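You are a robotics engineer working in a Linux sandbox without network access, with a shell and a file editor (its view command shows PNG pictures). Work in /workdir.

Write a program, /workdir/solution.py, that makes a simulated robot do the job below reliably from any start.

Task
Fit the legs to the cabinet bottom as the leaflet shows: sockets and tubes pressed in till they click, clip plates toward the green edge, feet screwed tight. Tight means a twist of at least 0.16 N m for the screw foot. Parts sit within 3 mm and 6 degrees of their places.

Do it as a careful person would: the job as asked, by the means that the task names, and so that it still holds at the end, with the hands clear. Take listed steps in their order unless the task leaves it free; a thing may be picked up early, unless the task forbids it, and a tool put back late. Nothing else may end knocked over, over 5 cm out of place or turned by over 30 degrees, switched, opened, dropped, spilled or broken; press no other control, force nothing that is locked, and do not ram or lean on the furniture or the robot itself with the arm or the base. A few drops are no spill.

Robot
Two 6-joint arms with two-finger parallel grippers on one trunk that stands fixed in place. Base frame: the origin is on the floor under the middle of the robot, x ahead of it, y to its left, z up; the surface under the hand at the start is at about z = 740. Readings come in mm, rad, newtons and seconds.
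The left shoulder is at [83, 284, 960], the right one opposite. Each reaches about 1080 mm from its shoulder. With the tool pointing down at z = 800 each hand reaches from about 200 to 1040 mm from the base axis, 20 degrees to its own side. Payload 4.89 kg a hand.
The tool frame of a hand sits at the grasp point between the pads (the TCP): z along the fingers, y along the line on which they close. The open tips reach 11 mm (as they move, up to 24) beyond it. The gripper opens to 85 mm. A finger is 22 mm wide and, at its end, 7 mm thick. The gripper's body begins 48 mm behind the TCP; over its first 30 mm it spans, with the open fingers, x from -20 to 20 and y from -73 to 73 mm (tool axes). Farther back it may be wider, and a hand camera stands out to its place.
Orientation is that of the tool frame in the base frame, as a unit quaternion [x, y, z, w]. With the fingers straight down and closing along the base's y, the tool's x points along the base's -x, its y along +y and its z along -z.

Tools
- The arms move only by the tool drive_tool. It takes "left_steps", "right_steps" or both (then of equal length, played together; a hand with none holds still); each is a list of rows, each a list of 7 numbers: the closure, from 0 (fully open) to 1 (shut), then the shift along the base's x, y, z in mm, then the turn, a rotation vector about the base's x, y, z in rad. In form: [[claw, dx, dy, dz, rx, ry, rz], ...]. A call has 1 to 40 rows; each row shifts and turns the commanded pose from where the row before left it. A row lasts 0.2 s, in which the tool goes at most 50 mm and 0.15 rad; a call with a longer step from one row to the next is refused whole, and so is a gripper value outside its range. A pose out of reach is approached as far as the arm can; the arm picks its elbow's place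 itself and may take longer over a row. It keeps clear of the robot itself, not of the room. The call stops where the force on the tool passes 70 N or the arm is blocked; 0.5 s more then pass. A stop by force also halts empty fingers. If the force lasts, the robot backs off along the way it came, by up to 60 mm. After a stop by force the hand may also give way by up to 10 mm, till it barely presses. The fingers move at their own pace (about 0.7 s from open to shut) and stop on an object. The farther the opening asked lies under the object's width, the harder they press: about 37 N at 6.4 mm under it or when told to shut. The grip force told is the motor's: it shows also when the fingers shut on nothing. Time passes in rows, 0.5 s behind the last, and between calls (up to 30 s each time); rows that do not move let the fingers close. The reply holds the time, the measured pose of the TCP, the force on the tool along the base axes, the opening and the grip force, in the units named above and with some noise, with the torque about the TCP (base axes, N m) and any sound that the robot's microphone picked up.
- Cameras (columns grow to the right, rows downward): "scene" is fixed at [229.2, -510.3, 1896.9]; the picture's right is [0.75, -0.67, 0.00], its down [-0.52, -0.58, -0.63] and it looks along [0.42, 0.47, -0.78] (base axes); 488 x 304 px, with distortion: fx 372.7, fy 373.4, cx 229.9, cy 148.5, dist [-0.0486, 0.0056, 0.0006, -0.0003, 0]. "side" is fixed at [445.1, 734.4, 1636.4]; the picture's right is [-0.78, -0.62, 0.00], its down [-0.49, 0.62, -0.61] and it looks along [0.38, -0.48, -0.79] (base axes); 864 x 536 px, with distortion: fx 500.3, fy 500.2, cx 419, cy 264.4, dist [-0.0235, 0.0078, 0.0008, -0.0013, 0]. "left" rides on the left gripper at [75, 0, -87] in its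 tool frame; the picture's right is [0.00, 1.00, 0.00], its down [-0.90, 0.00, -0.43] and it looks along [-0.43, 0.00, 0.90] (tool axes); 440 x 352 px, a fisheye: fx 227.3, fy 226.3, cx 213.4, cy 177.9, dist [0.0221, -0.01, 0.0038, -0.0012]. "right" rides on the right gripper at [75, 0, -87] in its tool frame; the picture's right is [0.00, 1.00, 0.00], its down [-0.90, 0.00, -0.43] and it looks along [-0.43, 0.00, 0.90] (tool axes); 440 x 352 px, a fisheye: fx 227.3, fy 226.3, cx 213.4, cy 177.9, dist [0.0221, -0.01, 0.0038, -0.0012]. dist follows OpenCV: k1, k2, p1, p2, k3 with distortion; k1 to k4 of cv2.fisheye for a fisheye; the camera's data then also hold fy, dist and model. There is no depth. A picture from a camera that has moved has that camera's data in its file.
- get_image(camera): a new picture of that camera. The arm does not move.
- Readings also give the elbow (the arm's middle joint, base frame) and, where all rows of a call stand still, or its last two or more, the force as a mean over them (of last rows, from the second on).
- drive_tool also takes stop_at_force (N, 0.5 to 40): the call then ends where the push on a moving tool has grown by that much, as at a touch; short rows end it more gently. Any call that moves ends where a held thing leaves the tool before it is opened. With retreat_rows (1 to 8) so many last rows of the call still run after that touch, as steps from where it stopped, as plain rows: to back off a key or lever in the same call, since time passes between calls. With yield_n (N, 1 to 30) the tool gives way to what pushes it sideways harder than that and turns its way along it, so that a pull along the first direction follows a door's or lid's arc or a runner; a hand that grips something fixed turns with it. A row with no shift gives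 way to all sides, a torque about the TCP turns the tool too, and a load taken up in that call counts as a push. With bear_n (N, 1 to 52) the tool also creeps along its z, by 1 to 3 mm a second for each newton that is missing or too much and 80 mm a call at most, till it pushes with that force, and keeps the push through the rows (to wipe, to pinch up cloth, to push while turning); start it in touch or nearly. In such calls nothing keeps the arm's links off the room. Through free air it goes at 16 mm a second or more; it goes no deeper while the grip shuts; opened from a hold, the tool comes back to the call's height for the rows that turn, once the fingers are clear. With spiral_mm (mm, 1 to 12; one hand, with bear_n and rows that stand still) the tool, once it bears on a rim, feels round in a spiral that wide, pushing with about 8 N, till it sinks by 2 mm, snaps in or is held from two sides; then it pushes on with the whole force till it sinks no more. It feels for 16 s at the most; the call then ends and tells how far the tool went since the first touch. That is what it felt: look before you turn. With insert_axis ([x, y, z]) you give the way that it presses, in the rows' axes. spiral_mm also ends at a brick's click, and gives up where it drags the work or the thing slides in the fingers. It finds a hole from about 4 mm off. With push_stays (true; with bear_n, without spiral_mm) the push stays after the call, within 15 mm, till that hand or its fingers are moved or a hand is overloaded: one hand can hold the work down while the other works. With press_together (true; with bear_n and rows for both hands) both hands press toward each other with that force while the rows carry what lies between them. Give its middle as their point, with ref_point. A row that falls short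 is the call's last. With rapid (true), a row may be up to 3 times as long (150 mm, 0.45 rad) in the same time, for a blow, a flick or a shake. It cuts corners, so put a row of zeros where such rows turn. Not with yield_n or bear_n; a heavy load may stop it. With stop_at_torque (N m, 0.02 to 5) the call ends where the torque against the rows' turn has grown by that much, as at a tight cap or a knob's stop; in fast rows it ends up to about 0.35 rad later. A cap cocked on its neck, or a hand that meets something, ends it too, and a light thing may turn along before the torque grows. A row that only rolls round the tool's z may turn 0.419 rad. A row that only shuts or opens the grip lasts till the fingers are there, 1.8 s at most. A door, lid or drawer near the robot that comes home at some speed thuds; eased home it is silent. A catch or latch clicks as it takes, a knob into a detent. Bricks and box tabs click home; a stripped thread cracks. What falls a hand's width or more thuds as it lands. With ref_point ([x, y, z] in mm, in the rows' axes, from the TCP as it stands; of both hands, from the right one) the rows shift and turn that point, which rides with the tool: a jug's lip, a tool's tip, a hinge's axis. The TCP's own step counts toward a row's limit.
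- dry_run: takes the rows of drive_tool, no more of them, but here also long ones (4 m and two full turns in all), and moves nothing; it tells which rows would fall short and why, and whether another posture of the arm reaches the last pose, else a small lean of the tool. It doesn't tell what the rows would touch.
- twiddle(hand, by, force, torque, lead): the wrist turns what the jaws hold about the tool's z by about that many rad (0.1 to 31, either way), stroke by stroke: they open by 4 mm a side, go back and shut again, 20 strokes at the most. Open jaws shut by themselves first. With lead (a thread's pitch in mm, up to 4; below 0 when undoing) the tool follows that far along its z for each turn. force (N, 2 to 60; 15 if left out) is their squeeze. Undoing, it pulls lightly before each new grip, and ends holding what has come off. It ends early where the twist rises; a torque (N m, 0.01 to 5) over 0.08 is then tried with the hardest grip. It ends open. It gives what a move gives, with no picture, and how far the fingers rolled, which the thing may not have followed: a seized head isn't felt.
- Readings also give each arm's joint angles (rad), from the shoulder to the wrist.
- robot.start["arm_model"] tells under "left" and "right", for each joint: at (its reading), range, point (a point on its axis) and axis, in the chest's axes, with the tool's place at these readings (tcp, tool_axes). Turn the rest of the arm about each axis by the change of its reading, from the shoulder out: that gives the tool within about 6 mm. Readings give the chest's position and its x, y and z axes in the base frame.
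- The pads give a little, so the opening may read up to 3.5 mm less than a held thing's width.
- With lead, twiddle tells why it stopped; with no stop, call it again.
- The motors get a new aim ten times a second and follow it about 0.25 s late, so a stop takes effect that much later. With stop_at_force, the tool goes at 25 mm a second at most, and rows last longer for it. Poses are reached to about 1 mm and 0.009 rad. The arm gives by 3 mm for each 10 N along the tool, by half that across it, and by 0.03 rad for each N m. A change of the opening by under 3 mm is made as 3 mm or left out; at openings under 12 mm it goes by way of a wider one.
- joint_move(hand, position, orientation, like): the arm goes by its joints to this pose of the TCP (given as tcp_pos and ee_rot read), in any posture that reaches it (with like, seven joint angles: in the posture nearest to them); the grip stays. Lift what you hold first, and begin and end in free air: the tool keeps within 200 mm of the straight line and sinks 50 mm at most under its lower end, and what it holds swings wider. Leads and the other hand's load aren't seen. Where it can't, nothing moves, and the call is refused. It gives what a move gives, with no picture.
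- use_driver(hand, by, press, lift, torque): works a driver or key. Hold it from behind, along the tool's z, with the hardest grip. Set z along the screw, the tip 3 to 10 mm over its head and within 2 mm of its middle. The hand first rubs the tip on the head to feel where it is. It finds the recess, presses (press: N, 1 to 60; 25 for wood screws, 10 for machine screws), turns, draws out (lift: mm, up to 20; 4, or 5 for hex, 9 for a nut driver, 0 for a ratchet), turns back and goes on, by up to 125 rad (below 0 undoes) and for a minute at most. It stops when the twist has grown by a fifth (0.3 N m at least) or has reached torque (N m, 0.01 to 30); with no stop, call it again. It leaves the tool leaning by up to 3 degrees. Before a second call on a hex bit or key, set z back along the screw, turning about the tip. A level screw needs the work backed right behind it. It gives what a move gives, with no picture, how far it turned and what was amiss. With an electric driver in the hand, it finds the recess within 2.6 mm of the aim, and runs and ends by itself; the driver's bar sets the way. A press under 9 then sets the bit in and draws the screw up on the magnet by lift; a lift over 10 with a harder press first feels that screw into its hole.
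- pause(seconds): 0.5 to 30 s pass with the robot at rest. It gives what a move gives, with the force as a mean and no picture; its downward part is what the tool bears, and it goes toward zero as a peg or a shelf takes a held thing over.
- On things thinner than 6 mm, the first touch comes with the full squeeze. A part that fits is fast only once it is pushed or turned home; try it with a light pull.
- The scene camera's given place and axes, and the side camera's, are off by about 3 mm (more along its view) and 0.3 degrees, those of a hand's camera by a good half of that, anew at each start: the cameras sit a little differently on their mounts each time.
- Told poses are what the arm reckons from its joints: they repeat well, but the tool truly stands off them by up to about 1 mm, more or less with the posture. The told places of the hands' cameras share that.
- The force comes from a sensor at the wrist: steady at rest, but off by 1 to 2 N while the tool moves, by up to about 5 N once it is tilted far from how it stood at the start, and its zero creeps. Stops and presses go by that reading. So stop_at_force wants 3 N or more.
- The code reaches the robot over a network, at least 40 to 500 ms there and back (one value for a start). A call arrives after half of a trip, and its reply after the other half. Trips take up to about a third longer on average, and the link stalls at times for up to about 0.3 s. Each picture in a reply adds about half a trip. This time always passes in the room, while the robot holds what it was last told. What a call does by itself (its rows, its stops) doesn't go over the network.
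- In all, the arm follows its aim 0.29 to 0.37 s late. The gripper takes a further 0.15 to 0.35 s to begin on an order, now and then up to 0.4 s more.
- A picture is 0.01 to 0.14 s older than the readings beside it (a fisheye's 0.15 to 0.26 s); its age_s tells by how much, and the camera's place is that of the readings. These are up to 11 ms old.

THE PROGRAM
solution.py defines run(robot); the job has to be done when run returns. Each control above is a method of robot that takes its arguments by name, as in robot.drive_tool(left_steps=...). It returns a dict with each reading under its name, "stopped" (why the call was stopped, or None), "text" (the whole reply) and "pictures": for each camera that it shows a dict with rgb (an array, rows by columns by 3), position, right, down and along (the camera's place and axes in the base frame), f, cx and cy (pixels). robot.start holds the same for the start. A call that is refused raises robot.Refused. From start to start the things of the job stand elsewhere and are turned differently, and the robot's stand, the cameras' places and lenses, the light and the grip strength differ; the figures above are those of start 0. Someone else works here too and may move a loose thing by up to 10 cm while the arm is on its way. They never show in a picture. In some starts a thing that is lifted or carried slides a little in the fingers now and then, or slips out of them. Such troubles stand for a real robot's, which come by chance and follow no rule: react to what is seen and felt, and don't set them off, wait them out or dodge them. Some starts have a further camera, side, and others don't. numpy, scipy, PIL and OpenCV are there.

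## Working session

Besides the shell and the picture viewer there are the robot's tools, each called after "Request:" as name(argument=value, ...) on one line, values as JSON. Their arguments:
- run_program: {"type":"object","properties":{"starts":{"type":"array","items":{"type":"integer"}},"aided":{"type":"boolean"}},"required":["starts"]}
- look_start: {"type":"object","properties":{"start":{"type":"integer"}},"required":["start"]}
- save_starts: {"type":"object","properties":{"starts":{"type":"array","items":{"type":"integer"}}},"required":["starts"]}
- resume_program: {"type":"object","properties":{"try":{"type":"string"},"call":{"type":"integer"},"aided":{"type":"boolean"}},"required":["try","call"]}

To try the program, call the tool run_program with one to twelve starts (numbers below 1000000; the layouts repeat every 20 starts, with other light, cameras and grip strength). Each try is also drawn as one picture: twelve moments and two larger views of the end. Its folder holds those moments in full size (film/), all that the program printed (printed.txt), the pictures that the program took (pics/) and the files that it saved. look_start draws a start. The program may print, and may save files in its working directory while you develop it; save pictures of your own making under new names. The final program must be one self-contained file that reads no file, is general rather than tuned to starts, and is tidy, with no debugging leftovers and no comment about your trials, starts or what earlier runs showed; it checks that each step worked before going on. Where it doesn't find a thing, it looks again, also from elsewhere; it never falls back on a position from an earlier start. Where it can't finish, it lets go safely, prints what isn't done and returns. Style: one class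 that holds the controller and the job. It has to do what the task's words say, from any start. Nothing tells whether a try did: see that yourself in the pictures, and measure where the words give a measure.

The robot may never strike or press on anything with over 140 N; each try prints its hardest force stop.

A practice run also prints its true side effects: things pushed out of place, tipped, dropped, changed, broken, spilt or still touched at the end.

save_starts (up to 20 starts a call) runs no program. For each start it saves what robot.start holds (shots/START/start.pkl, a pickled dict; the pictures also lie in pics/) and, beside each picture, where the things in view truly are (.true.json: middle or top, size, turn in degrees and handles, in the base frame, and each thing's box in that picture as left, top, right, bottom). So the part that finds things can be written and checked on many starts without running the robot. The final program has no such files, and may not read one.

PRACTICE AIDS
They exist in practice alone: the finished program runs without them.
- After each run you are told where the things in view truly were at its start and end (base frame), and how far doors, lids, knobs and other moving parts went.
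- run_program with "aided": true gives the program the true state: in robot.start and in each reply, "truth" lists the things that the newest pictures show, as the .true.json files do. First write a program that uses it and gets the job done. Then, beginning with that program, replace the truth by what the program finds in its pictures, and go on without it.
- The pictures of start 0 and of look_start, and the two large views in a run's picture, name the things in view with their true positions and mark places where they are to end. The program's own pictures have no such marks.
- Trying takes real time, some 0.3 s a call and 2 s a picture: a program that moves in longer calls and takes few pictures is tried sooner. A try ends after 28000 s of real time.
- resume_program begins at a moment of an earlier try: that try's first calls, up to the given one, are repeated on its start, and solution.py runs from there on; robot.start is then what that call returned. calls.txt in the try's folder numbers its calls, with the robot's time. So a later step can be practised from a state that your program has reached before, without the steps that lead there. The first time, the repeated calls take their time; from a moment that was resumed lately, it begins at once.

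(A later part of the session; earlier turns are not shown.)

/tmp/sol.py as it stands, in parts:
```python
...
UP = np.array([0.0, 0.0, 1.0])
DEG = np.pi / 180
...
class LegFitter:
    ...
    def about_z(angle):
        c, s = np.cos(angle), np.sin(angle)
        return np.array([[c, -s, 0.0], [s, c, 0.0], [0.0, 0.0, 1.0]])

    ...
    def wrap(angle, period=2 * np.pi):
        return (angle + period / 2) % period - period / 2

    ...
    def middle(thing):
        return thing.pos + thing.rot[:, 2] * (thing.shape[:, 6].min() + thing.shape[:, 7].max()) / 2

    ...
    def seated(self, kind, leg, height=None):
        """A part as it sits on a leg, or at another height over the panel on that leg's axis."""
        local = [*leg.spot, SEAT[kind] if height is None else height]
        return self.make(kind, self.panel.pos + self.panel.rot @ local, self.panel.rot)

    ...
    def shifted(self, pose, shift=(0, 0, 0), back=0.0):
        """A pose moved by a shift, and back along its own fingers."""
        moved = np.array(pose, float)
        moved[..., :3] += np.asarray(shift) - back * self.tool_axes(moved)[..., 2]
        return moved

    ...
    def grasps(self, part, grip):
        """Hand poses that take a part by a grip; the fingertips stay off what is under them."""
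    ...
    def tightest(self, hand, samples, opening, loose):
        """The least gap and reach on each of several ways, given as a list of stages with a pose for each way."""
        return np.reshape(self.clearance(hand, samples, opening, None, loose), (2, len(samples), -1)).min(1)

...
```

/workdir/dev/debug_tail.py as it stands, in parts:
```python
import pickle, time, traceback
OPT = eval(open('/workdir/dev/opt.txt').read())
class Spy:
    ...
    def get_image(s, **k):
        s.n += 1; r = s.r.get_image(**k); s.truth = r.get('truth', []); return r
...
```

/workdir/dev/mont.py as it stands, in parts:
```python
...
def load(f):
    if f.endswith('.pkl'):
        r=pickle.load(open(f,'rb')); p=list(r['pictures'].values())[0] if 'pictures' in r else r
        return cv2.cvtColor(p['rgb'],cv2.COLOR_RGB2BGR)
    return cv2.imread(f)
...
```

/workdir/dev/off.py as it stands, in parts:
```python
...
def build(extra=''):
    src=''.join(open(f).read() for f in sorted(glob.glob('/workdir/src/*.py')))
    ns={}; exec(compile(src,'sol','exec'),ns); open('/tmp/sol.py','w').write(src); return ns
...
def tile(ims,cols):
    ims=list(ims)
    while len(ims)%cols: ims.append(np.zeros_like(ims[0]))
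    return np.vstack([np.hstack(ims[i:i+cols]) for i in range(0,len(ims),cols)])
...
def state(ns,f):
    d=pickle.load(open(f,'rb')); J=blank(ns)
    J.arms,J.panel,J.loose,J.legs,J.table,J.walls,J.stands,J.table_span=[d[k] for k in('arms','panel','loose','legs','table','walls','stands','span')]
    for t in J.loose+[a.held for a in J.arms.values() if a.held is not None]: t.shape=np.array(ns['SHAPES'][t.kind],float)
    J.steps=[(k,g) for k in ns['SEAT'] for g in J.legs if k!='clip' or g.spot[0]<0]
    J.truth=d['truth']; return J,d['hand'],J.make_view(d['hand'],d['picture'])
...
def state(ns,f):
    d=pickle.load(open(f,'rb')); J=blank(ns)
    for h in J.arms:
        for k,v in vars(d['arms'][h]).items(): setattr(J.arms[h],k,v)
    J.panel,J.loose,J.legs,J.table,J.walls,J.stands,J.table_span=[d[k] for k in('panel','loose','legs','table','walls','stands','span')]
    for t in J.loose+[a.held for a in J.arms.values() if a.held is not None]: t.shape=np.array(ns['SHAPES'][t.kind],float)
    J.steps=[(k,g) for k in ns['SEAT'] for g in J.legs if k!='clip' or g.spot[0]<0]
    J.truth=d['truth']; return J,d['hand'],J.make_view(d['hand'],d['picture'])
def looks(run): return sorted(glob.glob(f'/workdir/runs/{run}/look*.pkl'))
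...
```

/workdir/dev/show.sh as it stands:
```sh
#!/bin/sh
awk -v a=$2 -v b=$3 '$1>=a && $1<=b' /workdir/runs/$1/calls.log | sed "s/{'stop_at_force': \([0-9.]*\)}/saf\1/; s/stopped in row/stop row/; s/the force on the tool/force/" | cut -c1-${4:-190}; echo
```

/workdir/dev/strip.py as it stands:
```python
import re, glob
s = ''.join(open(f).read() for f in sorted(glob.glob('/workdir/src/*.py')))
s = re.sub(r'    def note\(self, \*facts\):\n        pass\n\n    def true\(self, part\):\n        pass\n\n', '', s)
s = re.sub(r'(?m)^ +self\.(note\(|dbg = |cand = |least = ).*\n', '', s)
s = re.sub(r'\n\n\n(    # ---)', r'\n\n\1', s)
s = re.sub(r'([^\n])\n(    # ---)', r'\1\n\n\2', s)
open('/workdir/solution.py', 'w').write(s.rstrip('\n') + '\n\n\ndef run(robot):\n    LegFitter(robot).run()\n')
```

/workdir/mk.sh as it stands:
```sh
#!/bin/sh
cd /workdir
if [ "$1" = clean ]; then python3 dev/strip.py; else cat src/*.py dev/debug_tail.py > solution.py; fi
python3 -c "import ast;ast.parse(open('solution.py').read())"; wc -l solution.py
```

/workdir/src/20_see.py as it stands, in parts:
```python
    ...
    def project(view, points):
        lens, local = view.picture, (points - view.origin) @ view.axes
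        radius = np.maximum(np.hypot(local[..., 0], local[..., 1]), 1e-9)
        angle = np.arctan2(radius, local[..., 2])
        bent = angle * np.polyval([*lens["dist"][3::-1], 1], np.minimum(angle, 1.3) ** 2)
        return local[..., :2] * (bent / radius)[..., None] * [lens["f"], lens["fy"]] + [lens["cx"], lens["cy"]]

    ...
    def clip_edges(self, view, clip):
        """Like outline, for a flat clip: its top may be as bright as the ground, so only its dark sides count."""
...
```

View /workdir/runs/026_start74/film.png

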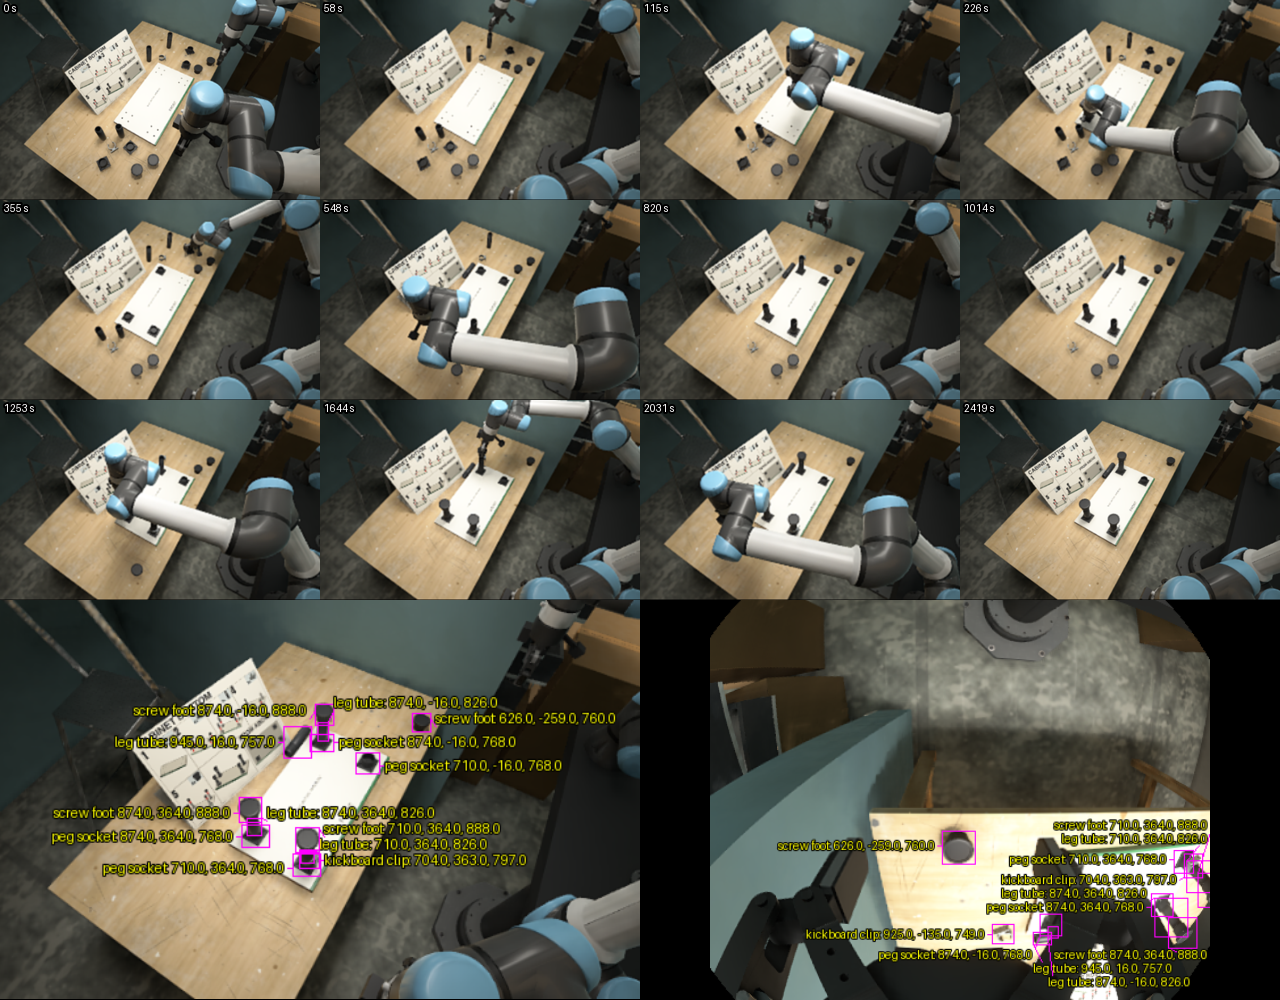

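```bash
cd /workdir && dev/show.sh 026_start65 328 360 150 | cut -d' ' -f1,4-; dev/show.sh 026_start74 588 621 150 | cut -d' ' -f1,4-
```

```text
328 23  [876.1, 367.9, 956.0] [129.9, 0.0, 0.1] F [0.0, -0.7, -0.2] T 0.0 w 74.9 0.1 
329 12 saf4.0 [875.9, 368.0, 918.1] [129.9, 0.0, 0.1] F [0.2, -0.4, 0.5] T 0.02 w 74.9 0.2 
330 3  [875.4, 367.5, 918.4] [129.9, 0.0, 0.1] F [-2.3, -1.4, 1.0] T 0.01 w 55.8 43.7 
331 40 {'stop_at_torque': 0.1} [876.3, 368.0, 916.7] [-109.7, 0.2, 0.1] F [-0.1, -0.7, -0.5] T 0.02 w 55.8 42.9 
331 4.44 -109.8 0.02 [-0.1 -0.7 -0.5]
332 3  [876.3, 368.0, 916.7] [-109.7, 0.2, 0.1] F [0.2, -0.8, -0.6] T 0.01 w 74.9 0.1 
333 32  [876.2, 368.2, 916.5] [130.5, -0.1, 0.0] F [0.3, -0.5, -0.3] T 0.0 w 74.9 0.1 
334 3  [875.9, 368.0, 916.9] [130.5, 0.0, 0.0] F [1.4, -0.5, 1.8] T 0.0 w 55.8 43.8 
335 40 {'stop_at_torque': 0.1} [875.7, 367.3, 914.7] [-109.5, -0.1, 0.1] F [-0.3, -0.5, 2.4] T 0.06 w 55.8 44.1 
335 6.44 -109.8 0.06 [-0.3 -0.5  2.4]
336 3  [875.7, 367.3, 913.9] [-109.5, -0.1, 0.1] F [0.3, -0.4, -0.1] T 0.02 w 74.1 0.2 
337 32  [876.3, 367.5, 914.4] [130.6, 0.0, 0.0] F [0.9, -0.5, 0.1] T 0.01 w 74.1 0.0 
338 3  [876.2, 367.4, 914.7] [130.6, 0.1, -0.0] F [0.7, -0.5, 2.6] T 0.01 w 55.0 43.8 
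339 40 {'stop_at_torque': 0.1} [876.1, 368.2, 913.0] [-109.4, 0.1, 0.1] F [0.8, -0.4, 2.3] T 0.05 w 55.0 43.8 
339 8.44 -109.8 0.05 [ 0.8 -0.4  2.3]
340 3  [876.0, 368.1, 912.0] [-109.4, 0.1, 0.1] F [0.6, 0.2, 0.1] T 0.02 w 74.5 0.0 
341 32  [876.2, 368.3, 912.4] [130.6, 0.3, 0.0] F [0.2, -0.6, -0.2] T 0.0 w 74.5 0.1 
342 3  [875.8, 368.1, 912.8] [130.6, 0.3, 0.1] F [0.2, -0.5, 2.6] T 0.0 w 55.8 43.6 
343 40 {'stop_at_torque': 0.1} [876.0, 367.7, 910.8] [-109.2, 0.2, 0.1] F [1.0, -0.4, 2.4] T 0.06 w 55.8 43.5 
343 10.44 -109.8 0.06 [ 1.  -0.4  2.4]
344 3  [875.9, 367.5, 909.8] [-109.2, 0.2, 0.1] F [0.7, -0.7, 0.4] T 0.02 w 74.9 0.1 
345 32  [876.4, 367.9, 910.9] [130.7, 0.0, 0.1] F [0.2, -0.5, 0.3] T 0.01 w 74.9 0.0 
346 3  [876.0, 367.6, 910.8] [130.7, 0.0, 0.1] F [1.1, -0.1, -0.2] T 0.0 w 55.8 43.4 
347 40 {'stop_at_torque': 0.1} [875.9, 368.2, 908.6] [-109.0, 0.1, 0.2] F [0.6, 0.1, -0.3] T 0.04 w 55.8 43.8 
347 12.0 -109.8 0.04 [ 0.6  0.1 -0.3]
348 3  [875.9, 368.2, 908.6] [-109.0, 0.1, 0.2] F [0.5, 0.1, -0.4] T 0.0 w 74.1 0.1 
349 32  [876.3, 368.4, 909.1] [131.0, 0.0, 0.0] F [0.4, -0.3, -0.3] T 0.01 w 74.1 0.1 
350 3  [875.9, 368.0, 909.5] [130.9, 0.0, 0.1] F [0.0, 0.3, 2.0] T 0.01 w 55.0 43.7 
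351 40 {'stop_at_torque': 0.1} [875.7, 367.9, 907.7] [-89.4, -0.0, 0.2] F [0.0, -0.5, -0.5] T -0.11 w 55.0 43.4 ['stop row 37 (left hand): the
352 5  [875.7, 367.9, 907.6] [-92.7, 0.0, 0.2] F [0.4, -0.2, 0.0] T 0.18 w 55.0 43.5 
353 5  [875.7, 367.9, 907.6] [-94.9, -0.1, 0.1] F [0.0, -0.7, -0.5] T 0.19 w 55.0 43.6 
354 5  [875.7, 367.9, 907.6] [-96.8, 0.0, 0.2] F [0.4, -0.5, 0.1] T 0.22 w 55.0 43.2 
355 5  [875.7, 367.9, 907.6] [-98.2, 0.0, 0.2] F [0.5, -0.8, 0.1] T 0.25 w 55.0 44.2 
356 5  [875.7, 367.9, 907.6] [-98.9, -0.1, 0.1] F [0.3, -0.6, -0.3] T 0.24 w 55.0 44.2 
357 5  [875.7, 367.9, 907.6] [-100.0, 0.0, 0.2] F [0.5, -0.5, 0.1] T 0.26 w 55.0 43.9 
358 5  [875.7, 367.9, 907.6] [-101.1, 0.0, 0.2] F [0.6, -0.8, -0.3] T 0.27 w 55.0 43.9 
358 12.0 -101.85 0.27 [ 0.6 -0.8 -0.3]
359 3  [875.7, 367.9, 907.6] [-101.6, 0.0, 0.2] F [0.6, -0.2, -0.3] T 0.03 w 73.3 0.0 
360 5  [876.2, 367.9, 957.7] [-101.6, 0.0, 0.2] F [0.5, 0.0, -0.9] T 0.0 w 73.3 0.0 

588 23  [710.2, 365.0, 955.9] [130.1, 0.1, -0.0] F [-0.2, -0.6, 0.3] T -0.01 w 73.7 0.1 
589 12 saf4.0 [710.2, 364.9, 918.2] [130.1, 0.1, -0.0] F [-0.1, -0.5, 0.1] T 0.02 w 73.7 0.1 
590 3  [709.8, 364.4, 918.6] [130.1, 0.1, 0.2] F [-1.4, -4.3, -0.2] T 0.04 w 55.0 42.8 
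591 40 {'stop_at_torque': 0.1} [710.4, 366.4, 916.7] [-109.4, 0.2, 0.1] F [-0.3, 3.3, -0.1] T 0.03 w 55.0 42.1 
591 4.25 -110.01 0.03 [-0.3  3.3 -0.1]
592 3  [709.8, 365.2, 916.7] [-110.0, 0.2, 0.1] F [0.3, 0.2, -0.3] T 0.02 w 74.5 0.1 
593 32  [709.8, 364.9, 916.9] [130.5, 0.0, 0.0] F [0.6, 0.0, 0.1] T 0.01 w 74.5 0.1 
594 3  [710.2, 365.0, 917.1] [130.5, -0.0, -0.1] F [0.0, 0.1, 2.3] T 0.0 w 55.8 41.8 
595 40 {'stop_at_torque': 0.1} [710.3, 365.8, 915.2] [-109.4, 0.2, -0.0] F [-2.1, 2.3, 3.1] T 0.05 w 55.8 42.7 
595 6.25 -110.01 0.05 [-2.1  2.3  3.1]
596 3  [710.2, 365.8, 915.2] [-109.4, 0.2, -0.0] F [-0.1, -0.2, -0.2] T 0.02 w 74.9 0.0 
597 32  [710.6, 365.0, 914.1] [130.5, -0.0, 0.3] F [-0.2, 0.1, -0.4] T 0.03 w 74.9 0.1 
598 3  [710.4, 364.9, 914.6] [130.5, -0.0, 0.3] F [-1.5, -0.6, 1.7] T -0.01 w 55.8 42.9 
599 40 {'stop_at_torque': 0.1} [710.5, 366.0, 912.5] [-109.3, 0.1, 0.3] F [1.9, 1.9, -0.2] T 0.06 w 55.8 42.7 
599 8.25 -110.01 0.06 [ 1.9  1.9 -0.2]
600 3  [709.9, 365.2, 912.4] [-109.3, -0.3, 0.1] F [0.0, 0.3, -0.4] T 0.02 w 74.1 0.1 
601 32  [709.8, 364.8, 912.3] [130.5, 0.0, 0.1] F [0.1, 0.2, -0.2] T 0.02 w 74.1 0.1 
602 3  [710.3, 365.2, 912.8] [130.5, 0.0, 0.0] F [0.4, 0.4, -0.1] T 0.01 w 55.0 43.4 
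603 40 {'stop_at_torque': 0.1} [710.4, 365.6, 910.9] [-109.1, 0.1, 0.1] F [-0.2, -0.3, -0.4] T 0.03 w 55.0 42.4 
603 10.25 -110.01 0.03 [-0.2 -0.3 -0.4]
604 3  [710.4, 365.6, 910.9] [-109.1, 0.1, 0.1] F [-0.4, -0.2, -0.3] T 0.02 w 74.5 0.0 
605 32  [710.5, 365.3, 910.8] [130.8, -0.1, 0.3] F [-0.3, 0.0, 0.0] T 0.03 w 74.5 0.1 
606 3  [710.6, 365.3, 911.1] [130.8, -0.1, 0.2] F [-0.2, -0.2, 2.6] T 0.03 w 55.8 42.6 
607 40 {'stop_at_torque': 0.1} [710.5, 365.5, 909.1] [-109.1, -0.0, 0.4] F [3.1, 1.0, 2.8] T 0.06 w 55.8 43.0 
607 12.0 -110.01 0.06 [3.1 1.  2.8]
608 3  [710.5, 365.5, 909.1] [-109.1, -0.0, 0.3] F [0.0, -0.3, 0.2] T 0.03 w 74.1 0.0 
609 32  [709.8, 364.9, 908.7] [131.0, -0.1, 0.2] F [-0.1, -0.1, -0.2] T 0.01 w 74.1 0.0 
610 3  [710.4, 365.2, 909.4] [131.0, -0.1, 0.0] F [-0.1, -0.1, 2.1] T 0.0 w 55.8 42.7 
611 40 {'stop_at_torque': 0.1} [710.4, 365.3, 907.6] [-87.9, -0.1, 0.2] F [-0.1, 0.0, 0.3] T -0.08 w 55.8 42.6 ['stop row 37 (left hand): the
612 5  [710.4, 365.3, 907.6] [-91.3, -0.1, 0.2] F [0.0, -0.2, -0.1] T 0.15 w 55.8 42.2 
613 5  [710.4, 365.3, 907.5] [-94.5, -0.1, 0.2] F [-0.2, -0.5, 0.0] T 0.17 w 55.8 42.8 
614 5  [710.4, 365.3, 907.5] [-97.0, -0.2, 0.2] F [0.0, -0.5, -0.3] T 0.24 w 55.8 42.2 
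615 5  [710.4, 365.3, 907.5] [-97.5, -0.2, 0.2] F [-0.5, -0.5, -0.1] T 0.25 w 55.8 42.5 
616 5  [710.4, 365.3, 907.5] [-98.8, -0.1, 0.2] F [0.0, -0.5, 0.1] T 0.25 w 55.8 42.9 
617 5  [710.4, 365.3, 907.5] [-100.0, -0.1, 0.2] F [-0.2, -0.1, -0.2] T 0.24 w 55.8 42.5 
618 5  [710.4, 365.3, 907.5] [-100.6, -0.1, 0.2] F [-0.2, -0.2, -0.2] T 0.24 w 55.8 42.3 
619 5  [710.4, 365.3, 907.5] [-101.7, -0.1, 0.2] F [-0.2, 0.0, -0.2] T 0.27 w 55.8 42.8 
619 12.0 -102.39 0.27 [-0.2  0.  -0.2]
620 3  [710.4, 365.3, 907.5] [-102.2, -0.1, 0.2] F [-0.3, 0.0, -0.1] T 0.01 w 74.1 0.1 
621 5  [710.0, 365.1, 957.6] [-102.2, -0.1, 0.2] F [0.0, -0.4, 0.1] T -0.02 w 74.1 0.0 
```

```bash
cd /workdir && cat > solution.py <<'E'
def run(robot):
    for cam in ("scene", "right", "left"):
        T = robot.get_image(camera=cam).get("truth", [])
        print([(q["centre"], q["yaw"]) for q in T if "clip" in q["name"]])
E
```

```text
(no output)
```

Request:
resume_program(try="026_start65", call=350, aided=true)

```text
start 65: the program ran to its end; ended at 922 s after 3 calls; force stops 0; side effects: lg foot0 is still touched; picture: runs/027_start65/film.png
truly, at the start (base frame, mm): kickboard clip middle [869.0, 590.0, 749.0], turned -118.0 degrees; kickboard clip middle [826.0, -198.0, 749.0], turned -87.0 degrees; peg socket middle [777.0, 508.0, 760.0], turned -91.0 degrees; leg tube middle [937.0, 495.0, 802.0], turned -113.0 degrees; screw foot middle [630.0, 506.0, 760.0], turned -105.0 degrees; peg socket middle [777.0, -131.0, 760.0], turned -93.0 degrees; leg tube middle [974.0, -122.0, 802.0], turned -96.0 degrees; screw foot middle [621.0, -166.0, 760.0], turned -95.0 degrees; peg socket middle [778.0, 623.0, 760.0], turned -95.0 degrees; leg tube middle [1009.0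, 598.0, 802.0], turned -115.0 degrees; screw foot middle [666.0, 603.0, 760.0], turned -90.0 degrees; peg socket middle [823.0, -289.0, 760.0], turned -108.0 degrees; leg tube middle [924.0, -192.0, 802.0], turned -74.0 degrees; screw foot middle [643.0, -251.0, 760.0], turned -118.0 degrees; cabinet bottom panel middle [794.0, 175.0, 749.0], turned -90.0 degrees
truly, at the end (base frame, mm): kickboard clip middle [707.0, -9.0, 797.0], turned 57.0 degrees; kickboard clip middle [706.0, 368.0, 797.0], turned -89.0 degrees; peg socket middle [876.0, 368.0, 768.0], turned -90.0 degrees; leg tube middle [876.0, 368.0, 826.0], turned -113.0 degrees; screw foot middle [876.0, 368.0, 890.0], turned 141.0 degrees; peg socket middle [877.0, -12.0, 768.0], turned -90.0 degrees; leg tube middle [713.0, -12.0, 826.0], turned -76.0 degrees; screw foot middle [621.0, -166.0, 760.0], turned -95.0 degrees; peg socket middle [712.0, 368.0, 768.0], turned -90.0 degrees; leg tube middle [712.0, 368.0, 826.0], turned -114.0 degrees; screw foot middle [666.0, 603.0, 760.0], turned -90.0 degrees; peg socket middle [713.0, -12.0, 768.0], turned 0.0 degrees; leg tube middle [877.0, -12.0, 826.0], turned -4.0 degrees; screw foot middle [643.0, -251.0, 760.0], turned -118.0 degrees; cabinet bottom panel middle [793.0, 178.0, 749.0], turned -90.0 degrees; leg leaflet middle [1123.0, 181.0, 873.0], turned -95.0 degrees
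[([707.0, -9.0, 797.0], 57.0), ([706.0, 368.0, 797.0], -89.0)]
[([707.0, -9.0, 797.0], 57.0), ([706.0, 368.0, 797.0], -89.0)]
[([707.0, -9.0, 797.0], 57.0), ([706.0, 368.0, 797.0], -89.0)]
```

Request:
resume_program(try="026_start65", call=331, aided=true)

```text
start 65: the program ran to its end; ended at 819 s after 3 calls; force stops 0; side effects: lg foot0 is still touched; picture: runs/028_start65/film.png
truly, at the start (base frame, mm): kickboard clip middle [869.0, 590.0, 749.0], turned -118.0 degrees; kickboard clip middle [826.0, -198.0, 749.0], turned -87.0 degrees; peg socket middle [777.0, 508.0, 760.0], turned -91.0 degrees; leg tube middle [937.0, 495.0, 802.0], turned -113.0 degrees; screw foot middle [630.0, 506.0, 760.0], turned -105.0 degrees; peg socket middle [777.0, -131.0, 760.0], turned -93.0 degrees; leg tube middle [974.0, -122.0, 802.0], turned -96.0 degrees; screw foot middle [621.0, -166.0, 760.0], turned -95.0 degrees; peg socket middle [778.0, 623.0, 760.0], turned -95.0 degrees; leg tube middle [1009.0, 598.0, 802.0], turned -115.0 degrees; screw foot middle [666.0, 603.0, 760.0], turned -90.0 degrees; peg socket middle [823.0, -289.0, 760.0], turned -108.0 degrees; leg tube middle [924.0, -192.0, 802.0], turned -74.0 degrees; screw foot middle [643.0, -251.0, 760.0], turned -118.0 degrees; cabinet bottom panel middle [794.0, 175.0, 749.0], turned -90.0 degrees
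truly, at the end (base frame, mm): kickboard clip middle [707.0, -9.0, 797.0], turned 57.0 degrees; kickboard clip middle [706.0, 368.0, 797.0], turned -89.0 degrees; peg socket middle [876.0, 368.0, 768.0], turned -90.0 degrees; leg tube middle [876.0, 368.0, 826.0], turned -113.0 degrees; screw foot middle [876.0, 368.0, 898.0], turned 21.0 degrees; peg socket middle [877.0, -12.0, 768.0], turned -90.0 degrees; leg tube middle [713.0, -12.0, 826.0], turned -76.0 degrees; screw foot middle [621.0, -166.0, 760.0], turned -95.0 degrees; peg socket middle [712.0, 368.0, 768.0], turned -90.0 degrees; leg tube middle [712.0, 368.0, 826.0], turned -114.0 degrees; screw foot middle [666.0, 603.0, 760.0], turned -90.0 degrees; peg socket middle [713.0, -12.0, 768.0], turned 0.0 degrees; leg tube middle [877.0, -12.0, 826.0], turned -4.0 degrees; screw foot middle [643.0, -251.0, 760.0], turned -118.0 degrees; cabinet bottom panel middle [793.0, 178.0, 749.0], turned -90.0 degrees; leg leaflet middle [1123.0, 181.0, 873.0], turned -95.0 degrees
[([707.0, -9.0, 797.0], 57.0), ([706.0, 368.0, 797.0], -89.0)]
[([707.0, -9.0, 797.0], 57.0), ([706.0, 368.0, 797.0], -89.0)]
[([707.0, -9.0, 797.0], 57.0), ([706.0, 368.0, 797.0], -89.0)]
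```

```bash
cd /workdir && cat solution.py | head -5; ls runs | tail -3
```

```text
def run(robot):
    for cam in ("scene", "right", "left"):
        T = robot.get_image(camera=cam).get("truth", [])
        print([(q["centre"], q["yaw"]) for q in T if "clip" in q["name"]])
026_start77
027_start65
028_start65
```

Request:
resume_program(try="026_start65", call=330, aided=true)

```text
start 65: the program ran to its end; ended at 807 s after 3 calls; force stops 0; side effects: lg foot0 is still touched; picture: runs/029_start65/film.png
truly, at the start (base frame, mm): kickboard clip middle [869.0, 590.0, 749.0], turned -118.0 degrees; kickboard clip middle [826.0, -198.0, 749.0], turned -87.0 degrees; peg socket middle [777.0, 508.0, 760.0], turned -91.0 degrees; leg tube middle [937.0, 495.0, 802.0], turned -113.0 degrees; screw foot middle [630.0, 506.0, 760.0], turned -105.0 degrees; peg socket middle [777.0, -131.0, 760.0], turned -93.0 degrees; leg tube middle [974.0, -122.0, 802.0], turned -96.0 degrees; screw foot middle [621.0, -166.0, 760.0], turned -95.0 degrees; peg socket middle [778.0, 623.0, 760.0], turned -95.0 degrees; leg tube middle [1009.0, 598.0, 802.0], turned -115.0 degrees; screw foot middle [666.0, 603.0, 760.0], turned -90.0 degrees; peg socket middle [823.0, -289.0, 760.0], turned -108.0 degrees; leg tube middle [924.0, -192.0, 802.0], turned -74.0 degrees; screw foot middle [643.0, -251.0, 760.0], turned -118.0 degrees; cabinet bottom panel middle [794.0, 175.0, 749.0], turned -90.0 degrees
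truly, at the end (base frame, mm): kickboard clip middle [706.0, -13.0, 797.0], turned 91.0 degrees; kickboard clip middle [705.0, 367.0, 797.0], turned -89.0 degrees; peg socket middle [875.0, 368.0, 768.0], turned -90.0 degrees; leg tube middle [875.0, 368.0, 826.0], turned -113.0 degrees; screw foot middle [875.0, 368.0, 900.0], turned -100.0 degrees; peg socket middle [877.0, -12.0, 768.0], turned -90.0 degrees; leg tube middle [713.0, -13.0, 826.0], turned -76.0 degrees; screw foot middle [621.0, -166.0, 760.0], turned -95.0 degrees; peg socket middle [711.0, 367.0, 768.0], turned -90.0 degrees; leg tube middle [711.0, 367.0, 826.0], turned -114.0 degrees; screw foot middle [666.0, 603.0, 760.0], turned -90.0 degrees; peg socket middle [713.0, -13.0, 768.0], turned 0.0 degrees; leg tube middle [877.0, -12.0, 826.0], turned -4.0 degrees; screw foot middle [643.0, -251.0, 760.0], turned -118.0 degrees; cabinet bottom panel middle [793.0, 178.0, 749.0], turned -90.0 degrees; leg leaflet middle [1123.0, 181.0, 873.0], turned -95.0 degrees
[([706.0, -13.0, 797.0], 91.0), ([705.0, 367.0, 797.0], -89.0)]
[([706.0, -13.0, 797.0], 91.0), ([705.0, 367.0, 797.0], -89.0)]
[([706.0, -13.0, 797.0], 91.0), ([705.0, 367.0, 797.0], -89.0)]
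```

```bash
cd /workdir && ./mk.sh && cat > /tmp/h3.py <<'E'
import sys; sys.path.insert(0,'/workdir/dev')
from off import *
import re,os
rows=[]
for d in sorted(glob.glob('/workdir/runs/02[2346]_*')):
    run=os.path.basename(d); L=open(d+'/calls.log').read().split('\n')
    seen=[]
    for f in looks(run):
        T=pickle.load(open(f,'rb'))['truth']
        seen.append((int(f[-8:-4]),{q['centre'][1]>175:q['yaw'] for q in T if 'clip' in q['name'] and 790<q['centre'][2]<800},[q for q in T if 'foot' in q['name'] and q['centre'][2]>880]))
    for i,l in enumerate(L):
        if 'CHECK foot' in l and 'NONE' not in l:
            n=int(l.split()[0]); j=next((k for k in range(i,len(L)) if 'stop_at_torque' in L[k]),None)
            if j is None: continue
            F=eval(re.search(r'F (\[[^]]*\])',L[j-1]).group(1)); F0=eval(re.search(r'F (\[[^]]*\])',L[j-2]).group(1)); P=eval(re.search(r'(\[[^]]*\])',L[j-1]).group(1))
            ch=[]
            for side in (True,False):
                b=[c[side] for m,c,_ in seen if m<=n and side in c]; a=[c[side] for m,c,_ in seen if m>n and side in c]
                ch.append((a[0]-b[-1]+90)%180-90 if a and b else np.nan)
            ft=[q for m,c,q in seen if m==n][0]; q=min(ft,key=lambda q:np.linalg.norm(np.subtract(q['centre'][:2],P[:2]))) if ft else None
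            rows.append((np.nanmax(np.abs(ch+[0])),run,n,np.round(ch,0).tolist(),'dF',np.round(np.subtract(F,F0),1).tolist(),'P',np.round(P[:2]).tolist(),q and (q['centre'][2],q['tilt'])))
rows.sort(key=lambda r:-r[0])
for r in rows[:16]: print(*r[1:])
m=np.array([r[0] for r in rows]); f=np.array([np.hypot(*r[5][:2]) for r in rows]); print(len(m),[(t,int((m>t).sum())) for t in (1.5,3,6,12)])
for lo,hi in ((0,1),(1,2),(2,3),(3,9)): k=(f>=lo)&(f<hi); print(lo,hi,k.sum(),m[k].mean().round(1),(m[k]>3).mean().round(2))
E
OMP_NUM_THREADS=1 python3 /tmp/h3.py 2>&1 | grep -v Warn
```

```text
1717 solution.py
026_start65 327 [0.0, -34.0] dF [-2.5, -1.0, 0.5] P [875.0, 368.0] (900.0, 0)
026_start74 587 [21.0, nan] dF [-1.3, -3.8, -0.3] P [710.0, 364.0] (900.0, 0)
023_start28 497 [1.0, -20.0] dF [-1.7, -3.0, 2.3] P [714.0, -16.0] (900.0, 0)
023_start33 272 [-11.0, -1.0] dF [-2.2, -1.5, 2.3] P [876.0, 360.0] (900.0, 0)
024_start61 549 [0.0, 8.0] dF [0.0, 1.0, 2.6] P [872.0, -17.0] (900.0, 0)
026_start65 438 [-8.0, 0.0] dF [-4.2, -2.3, 2.1] P [876.0, -12.0] (900.0, 0)
026_start72 414 [0.0, -7.0] dF [0.3, -0.1, 0.1] P [875.0, 358.0] (900.0, 0)
024_start64 770 [-6.0, nan] dF [-2.9, 1.2, 1.7] P [877.0, -16.0] (900.0, 0)
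023_start22 385 [5.0, 1.0] dF [-3.9, 0.0, 2.3] P [712.0, 364.0] (900.0, 0)
023_start28 403 [1.0, 5.0] dF [0.1, 2.7, 2.0] P [877.0, -15.0] (900.0, 0)
026_start71 640 [5.0, nan] dF [-2.1, -1.9, 0.5] P [715.0, 367.0] (900.0, 0)
022_start21 332 [0.0, 4.0] dF [-4.4, -2.5, 0.3] P [877.0, 361.0] (900.0, 0)
022_start26 508 [-4.0, nan] dF [-5.4, -1.5, 2.5] P [878.0, 363.0] (900.0, 0)
024_start65 301 [nan, 4.0] dF [0.7, -2.7, 2.0] P [854.0, -83.0] (900.0, 0)
026_start70 455 [4.0, 0.0] dF [-3.1, -1.7, 1.6] P [877.0, 364.0] (900.0, 0)
023_start34 327 [0.0, 3.0] dF [-4.5, 0.5, 2.7] P [713.0, 362.0] (900.0, 0)
121 [(1.5, 24), (3, 15), (6, 7), (12, 3)]
0 1 12 0.8 0.08
1 2 2 4.0 0.5
2 3 18 3.3 0.28
3 9 89 1.3 0.09
```

```bash
cd /workdir && cat > /tmp/h4.py <<'E'
import sys; sys.path.insert(0,'/workdir/dev')
from off import *
ns=build(); UP=ns['UP']; DEG=ns['DEG']; G=ns['GRIPS']['clip'][0]
J=state(ns,'/workdir/runs/026_start65/look0585.pkl'); J=J[0] if isinstance(J,tuple) else J
J.loose=[]
for leg in J.legs:
  if leg.spot[0]<0:
    for hand in ('left','right'):
      out=[]
      for th in range(-90,91,10):
        clip=J.seated('clip',leg); clip.rot=J.about_z(th*DEG)@clip.rot
        poses=J.grasps(clip,G); poses=poses[np.abs(J.wrap(poses[:,3]-th*DEG))<.3]
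        for op in (62,):
            gap,sl=J.tightest(hand,[J.shifted(poses,back=b) for b in (0,25,50)],op,[])
            k=np.argmax(np.where(sl>6,gap,-99)); ok=np.degrees(poses[(gap>2.5)&(sl>6),4]).round().astype(int)
            out.append(f"{th}:{gap[k]:.1f}@{np.degrees(poses[k,4]):.0f}"+(f"[{ok.min()}-{ok.max()}]" if len(ok) else ''))
      print(leg.name,hand,' '.join(out))
E
OMP_NUM_THREADS=1 python3 /tmp/h4.py; sed -n 60,82p dev/off.py
```

```text
front left left -90:0.7@35 -80:2.9@35[35-40] -70:3.9@35[35-40] -60:3.8@35[35-40] -50:2.6@35[35-35] -40:0.2@35 -30:-2.9@50 -20:0.3@40 -10:4.6@40[35-45] 0:9.1@40[35-45] 10:4.6@40[35-45] 20:0.3@40 30:-2.8@55 40:0.2@35 50:2.6@35[35-35] 60:3.8@35[35-40] 70:3.9@35[35-40] 80:2.9@35[35-40] 90:0.7@35
front left right -90:-35.1@-65 -80:-27.7@-65 -70:-43.7@-65 -60:-45.8@-65 -50:-16.1@-65 -40:-16.1@-65 -30:-16.1@-65 -20:-16.1@-65 -10:-38.3@-65 0:-54.4@-65 10:4.6@40[35-65] 20:0.5@65 30:-2.8@55 40:0.2@35 50:2.6@35[35-35] 60:3.8@35[35-60] 70:3.9@35[35-35] 80:2.9@35[35-35] 90:0.7@35
front right left -90:0.7@35 -80:2.9@35[35-40] -70:3.9@35[35-45] -60:3.8@35[35-55] -50:2.6@35[35-35] -40:0.2@35 -30:-2.8@55 -20:0.3@40 -10:4.6@40[35-60] 0:9.1@40[35-60] 10:4.6@40[35-60] 20:0.3@40 30:-2.9@45 40:0.2@35 50:2.6@35[35-35] 60:3.8@35[35-40] 70:3.9@35[35-40] 80:2.9@35[35-40] 90:-5.0@30
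front right right -90:0.7@35 -80:2.9@35[35-45] -70:3.9@35[35-40] -60:3.8@35[35-40] -50:2.6@35[35-35] -40:0.2@35 -30:-2.9@45 -20:0.3@40 -10:4.6@40[35-60] 0:9.1@40[35-60] 10:4.6@40[35-55] 20:0.3@40 30:-2.8@55 40:0.2@35 50:2.6@35[35-35] 60:3.8@35[35-50] 70:3.9@35[35-45] 80:2.9@35[35-40] 90:0.7@35
def state(ns,f):
    d=pickle.load(open(f,'rb')); J=blank(ns)
    J.arms,J.panel,J.loose,J.legs,J.table,J.walls,J.stands,J.table_span=[d[k] for k in('arms','panel','loose','legs','table','walls','stands','span')]
    for t in J.loose+[a.held for a in J.arms.values() if a.held is not None]: t.shape=np.array(ns['SHAPES'][t.kind],float)
    J.steps=[(k,g) for k in ns['SEAT'] for g in J.legs if k!='clip' or g.spot[0]<0]
    J.truth=d['truth']; return J,d['hand'],J.make_view(d['hand'],d['picture'])
def crop(J,v,things,size=110,out=660,gamma=.55,mark=True):
    px=np.vstack([J.outline(v,t)[1] for t in things]); c=(px.min(0)+px.max(0))/2; size=max(size,np.ptp(px,axis=0).max()+20); sc=out/size
    M=np.array([[sc,0,out/2-sc*c[0]],[0,sc,out/2-sc*c[1]]])
    im=cv2.warpAffine(v.picture['rgb'][...,::-1].copy(),M,(out,out),flags=cv2.INTER_CUBIC); im=(255*(im/255.)**gamma).astype(np.uint8)
    if mark:
        for u in px: cv2.circle(im,tuple((M@np.r_[u,1]).round().astype(int).tolist()),1,(0,0,255),-1)
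    return im

def state(ns,f):
    d=pickle.load(open(f,'rb')); J=blank(ns)
    for h in J.arms:
        for k,v in vars(d['arms'][h]).items(): setattr(J.arms[h],k,v)
    J.panel,J.loose,J.legs,J.table,J.walls,J.stands,J.table_span=[d[k] for k in('panel','loose','legs','table','walls','stands','span')]
    for t in J.loose+[a.held for a in J.arms.values() if a.held is not None]: t.shape=np.array(ns['SHAPES'][t.kind],float)
    J.steps=[(k,g) for k in ns['SEAT'] for g in J.legs if k!='clip' or g.spot[0]<0]
    J.truth=d['truth']; return J,d['hand'],J.make_view(d['hand'],d['picture'])
def looks(run): return sorted(glob.glob(f'/workdir/runs/{run}/look*.pkl'))
```

```bash
cd /workdir && cat > /tmp/h5.py <<'E'
import sys; sys.path.insert(0,'/workdir/dev')
from off import *
ns=build(); UP=ns['UP']; DEG=ns['DEG']; ims=[]
for run,n in (('026_start65',585),('026_start65',614),('026_start65',570),('026_start74',715),('026_start65',309),('026_start72',679)):
    f=f'/workdir/runs/{run}/look{n:04d}.pkl'
    J,hand,v=state(ns,f); leg=min([g for g in J.legs if 'clip' in g.fitted],key=lambda g:np.linalg.norm(J.seated('clip',g).pos-v.tcp))
    q=min([q for q in J.truth if 'clip' in q['name']],key=lambda q:np.linalg.norm(q['centre']-J.seated('clip',leg).pos))
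    clip=J.seated('clip',leg); clip.rot=J.about_z(((q['yaw']+180)%180-90)*DEG)
    c=J.project(v,J.middle(clip)[None])[0]; size=130; out=420; sc=out/size
    M=np.array([[sc,0,out/2-sc*c[0]],[0,sc,out/2-sc*c[1]]])
    im=cv2.warpAffine(v.picture['rgb'][...,::-1].copy(),M,(out,out),flags=cv2.INTER_CUBIC); im=(255*(im/255.)**.7).astype(np.uint8)
    for u in J.clip_edges(v,clip)[1][::2]: cv2.circle(im,tuple((M@np.r_[u,1]).round().astype(int).tolist()),1,(0,0,255),-1)
    ims.append(im)
cv2.imwrite('/tmp/a.png',tile(ims,3))
E
OMP_NUM_THREADS=1 python3 /tmp/h5.py
```

```text
(no output)
```

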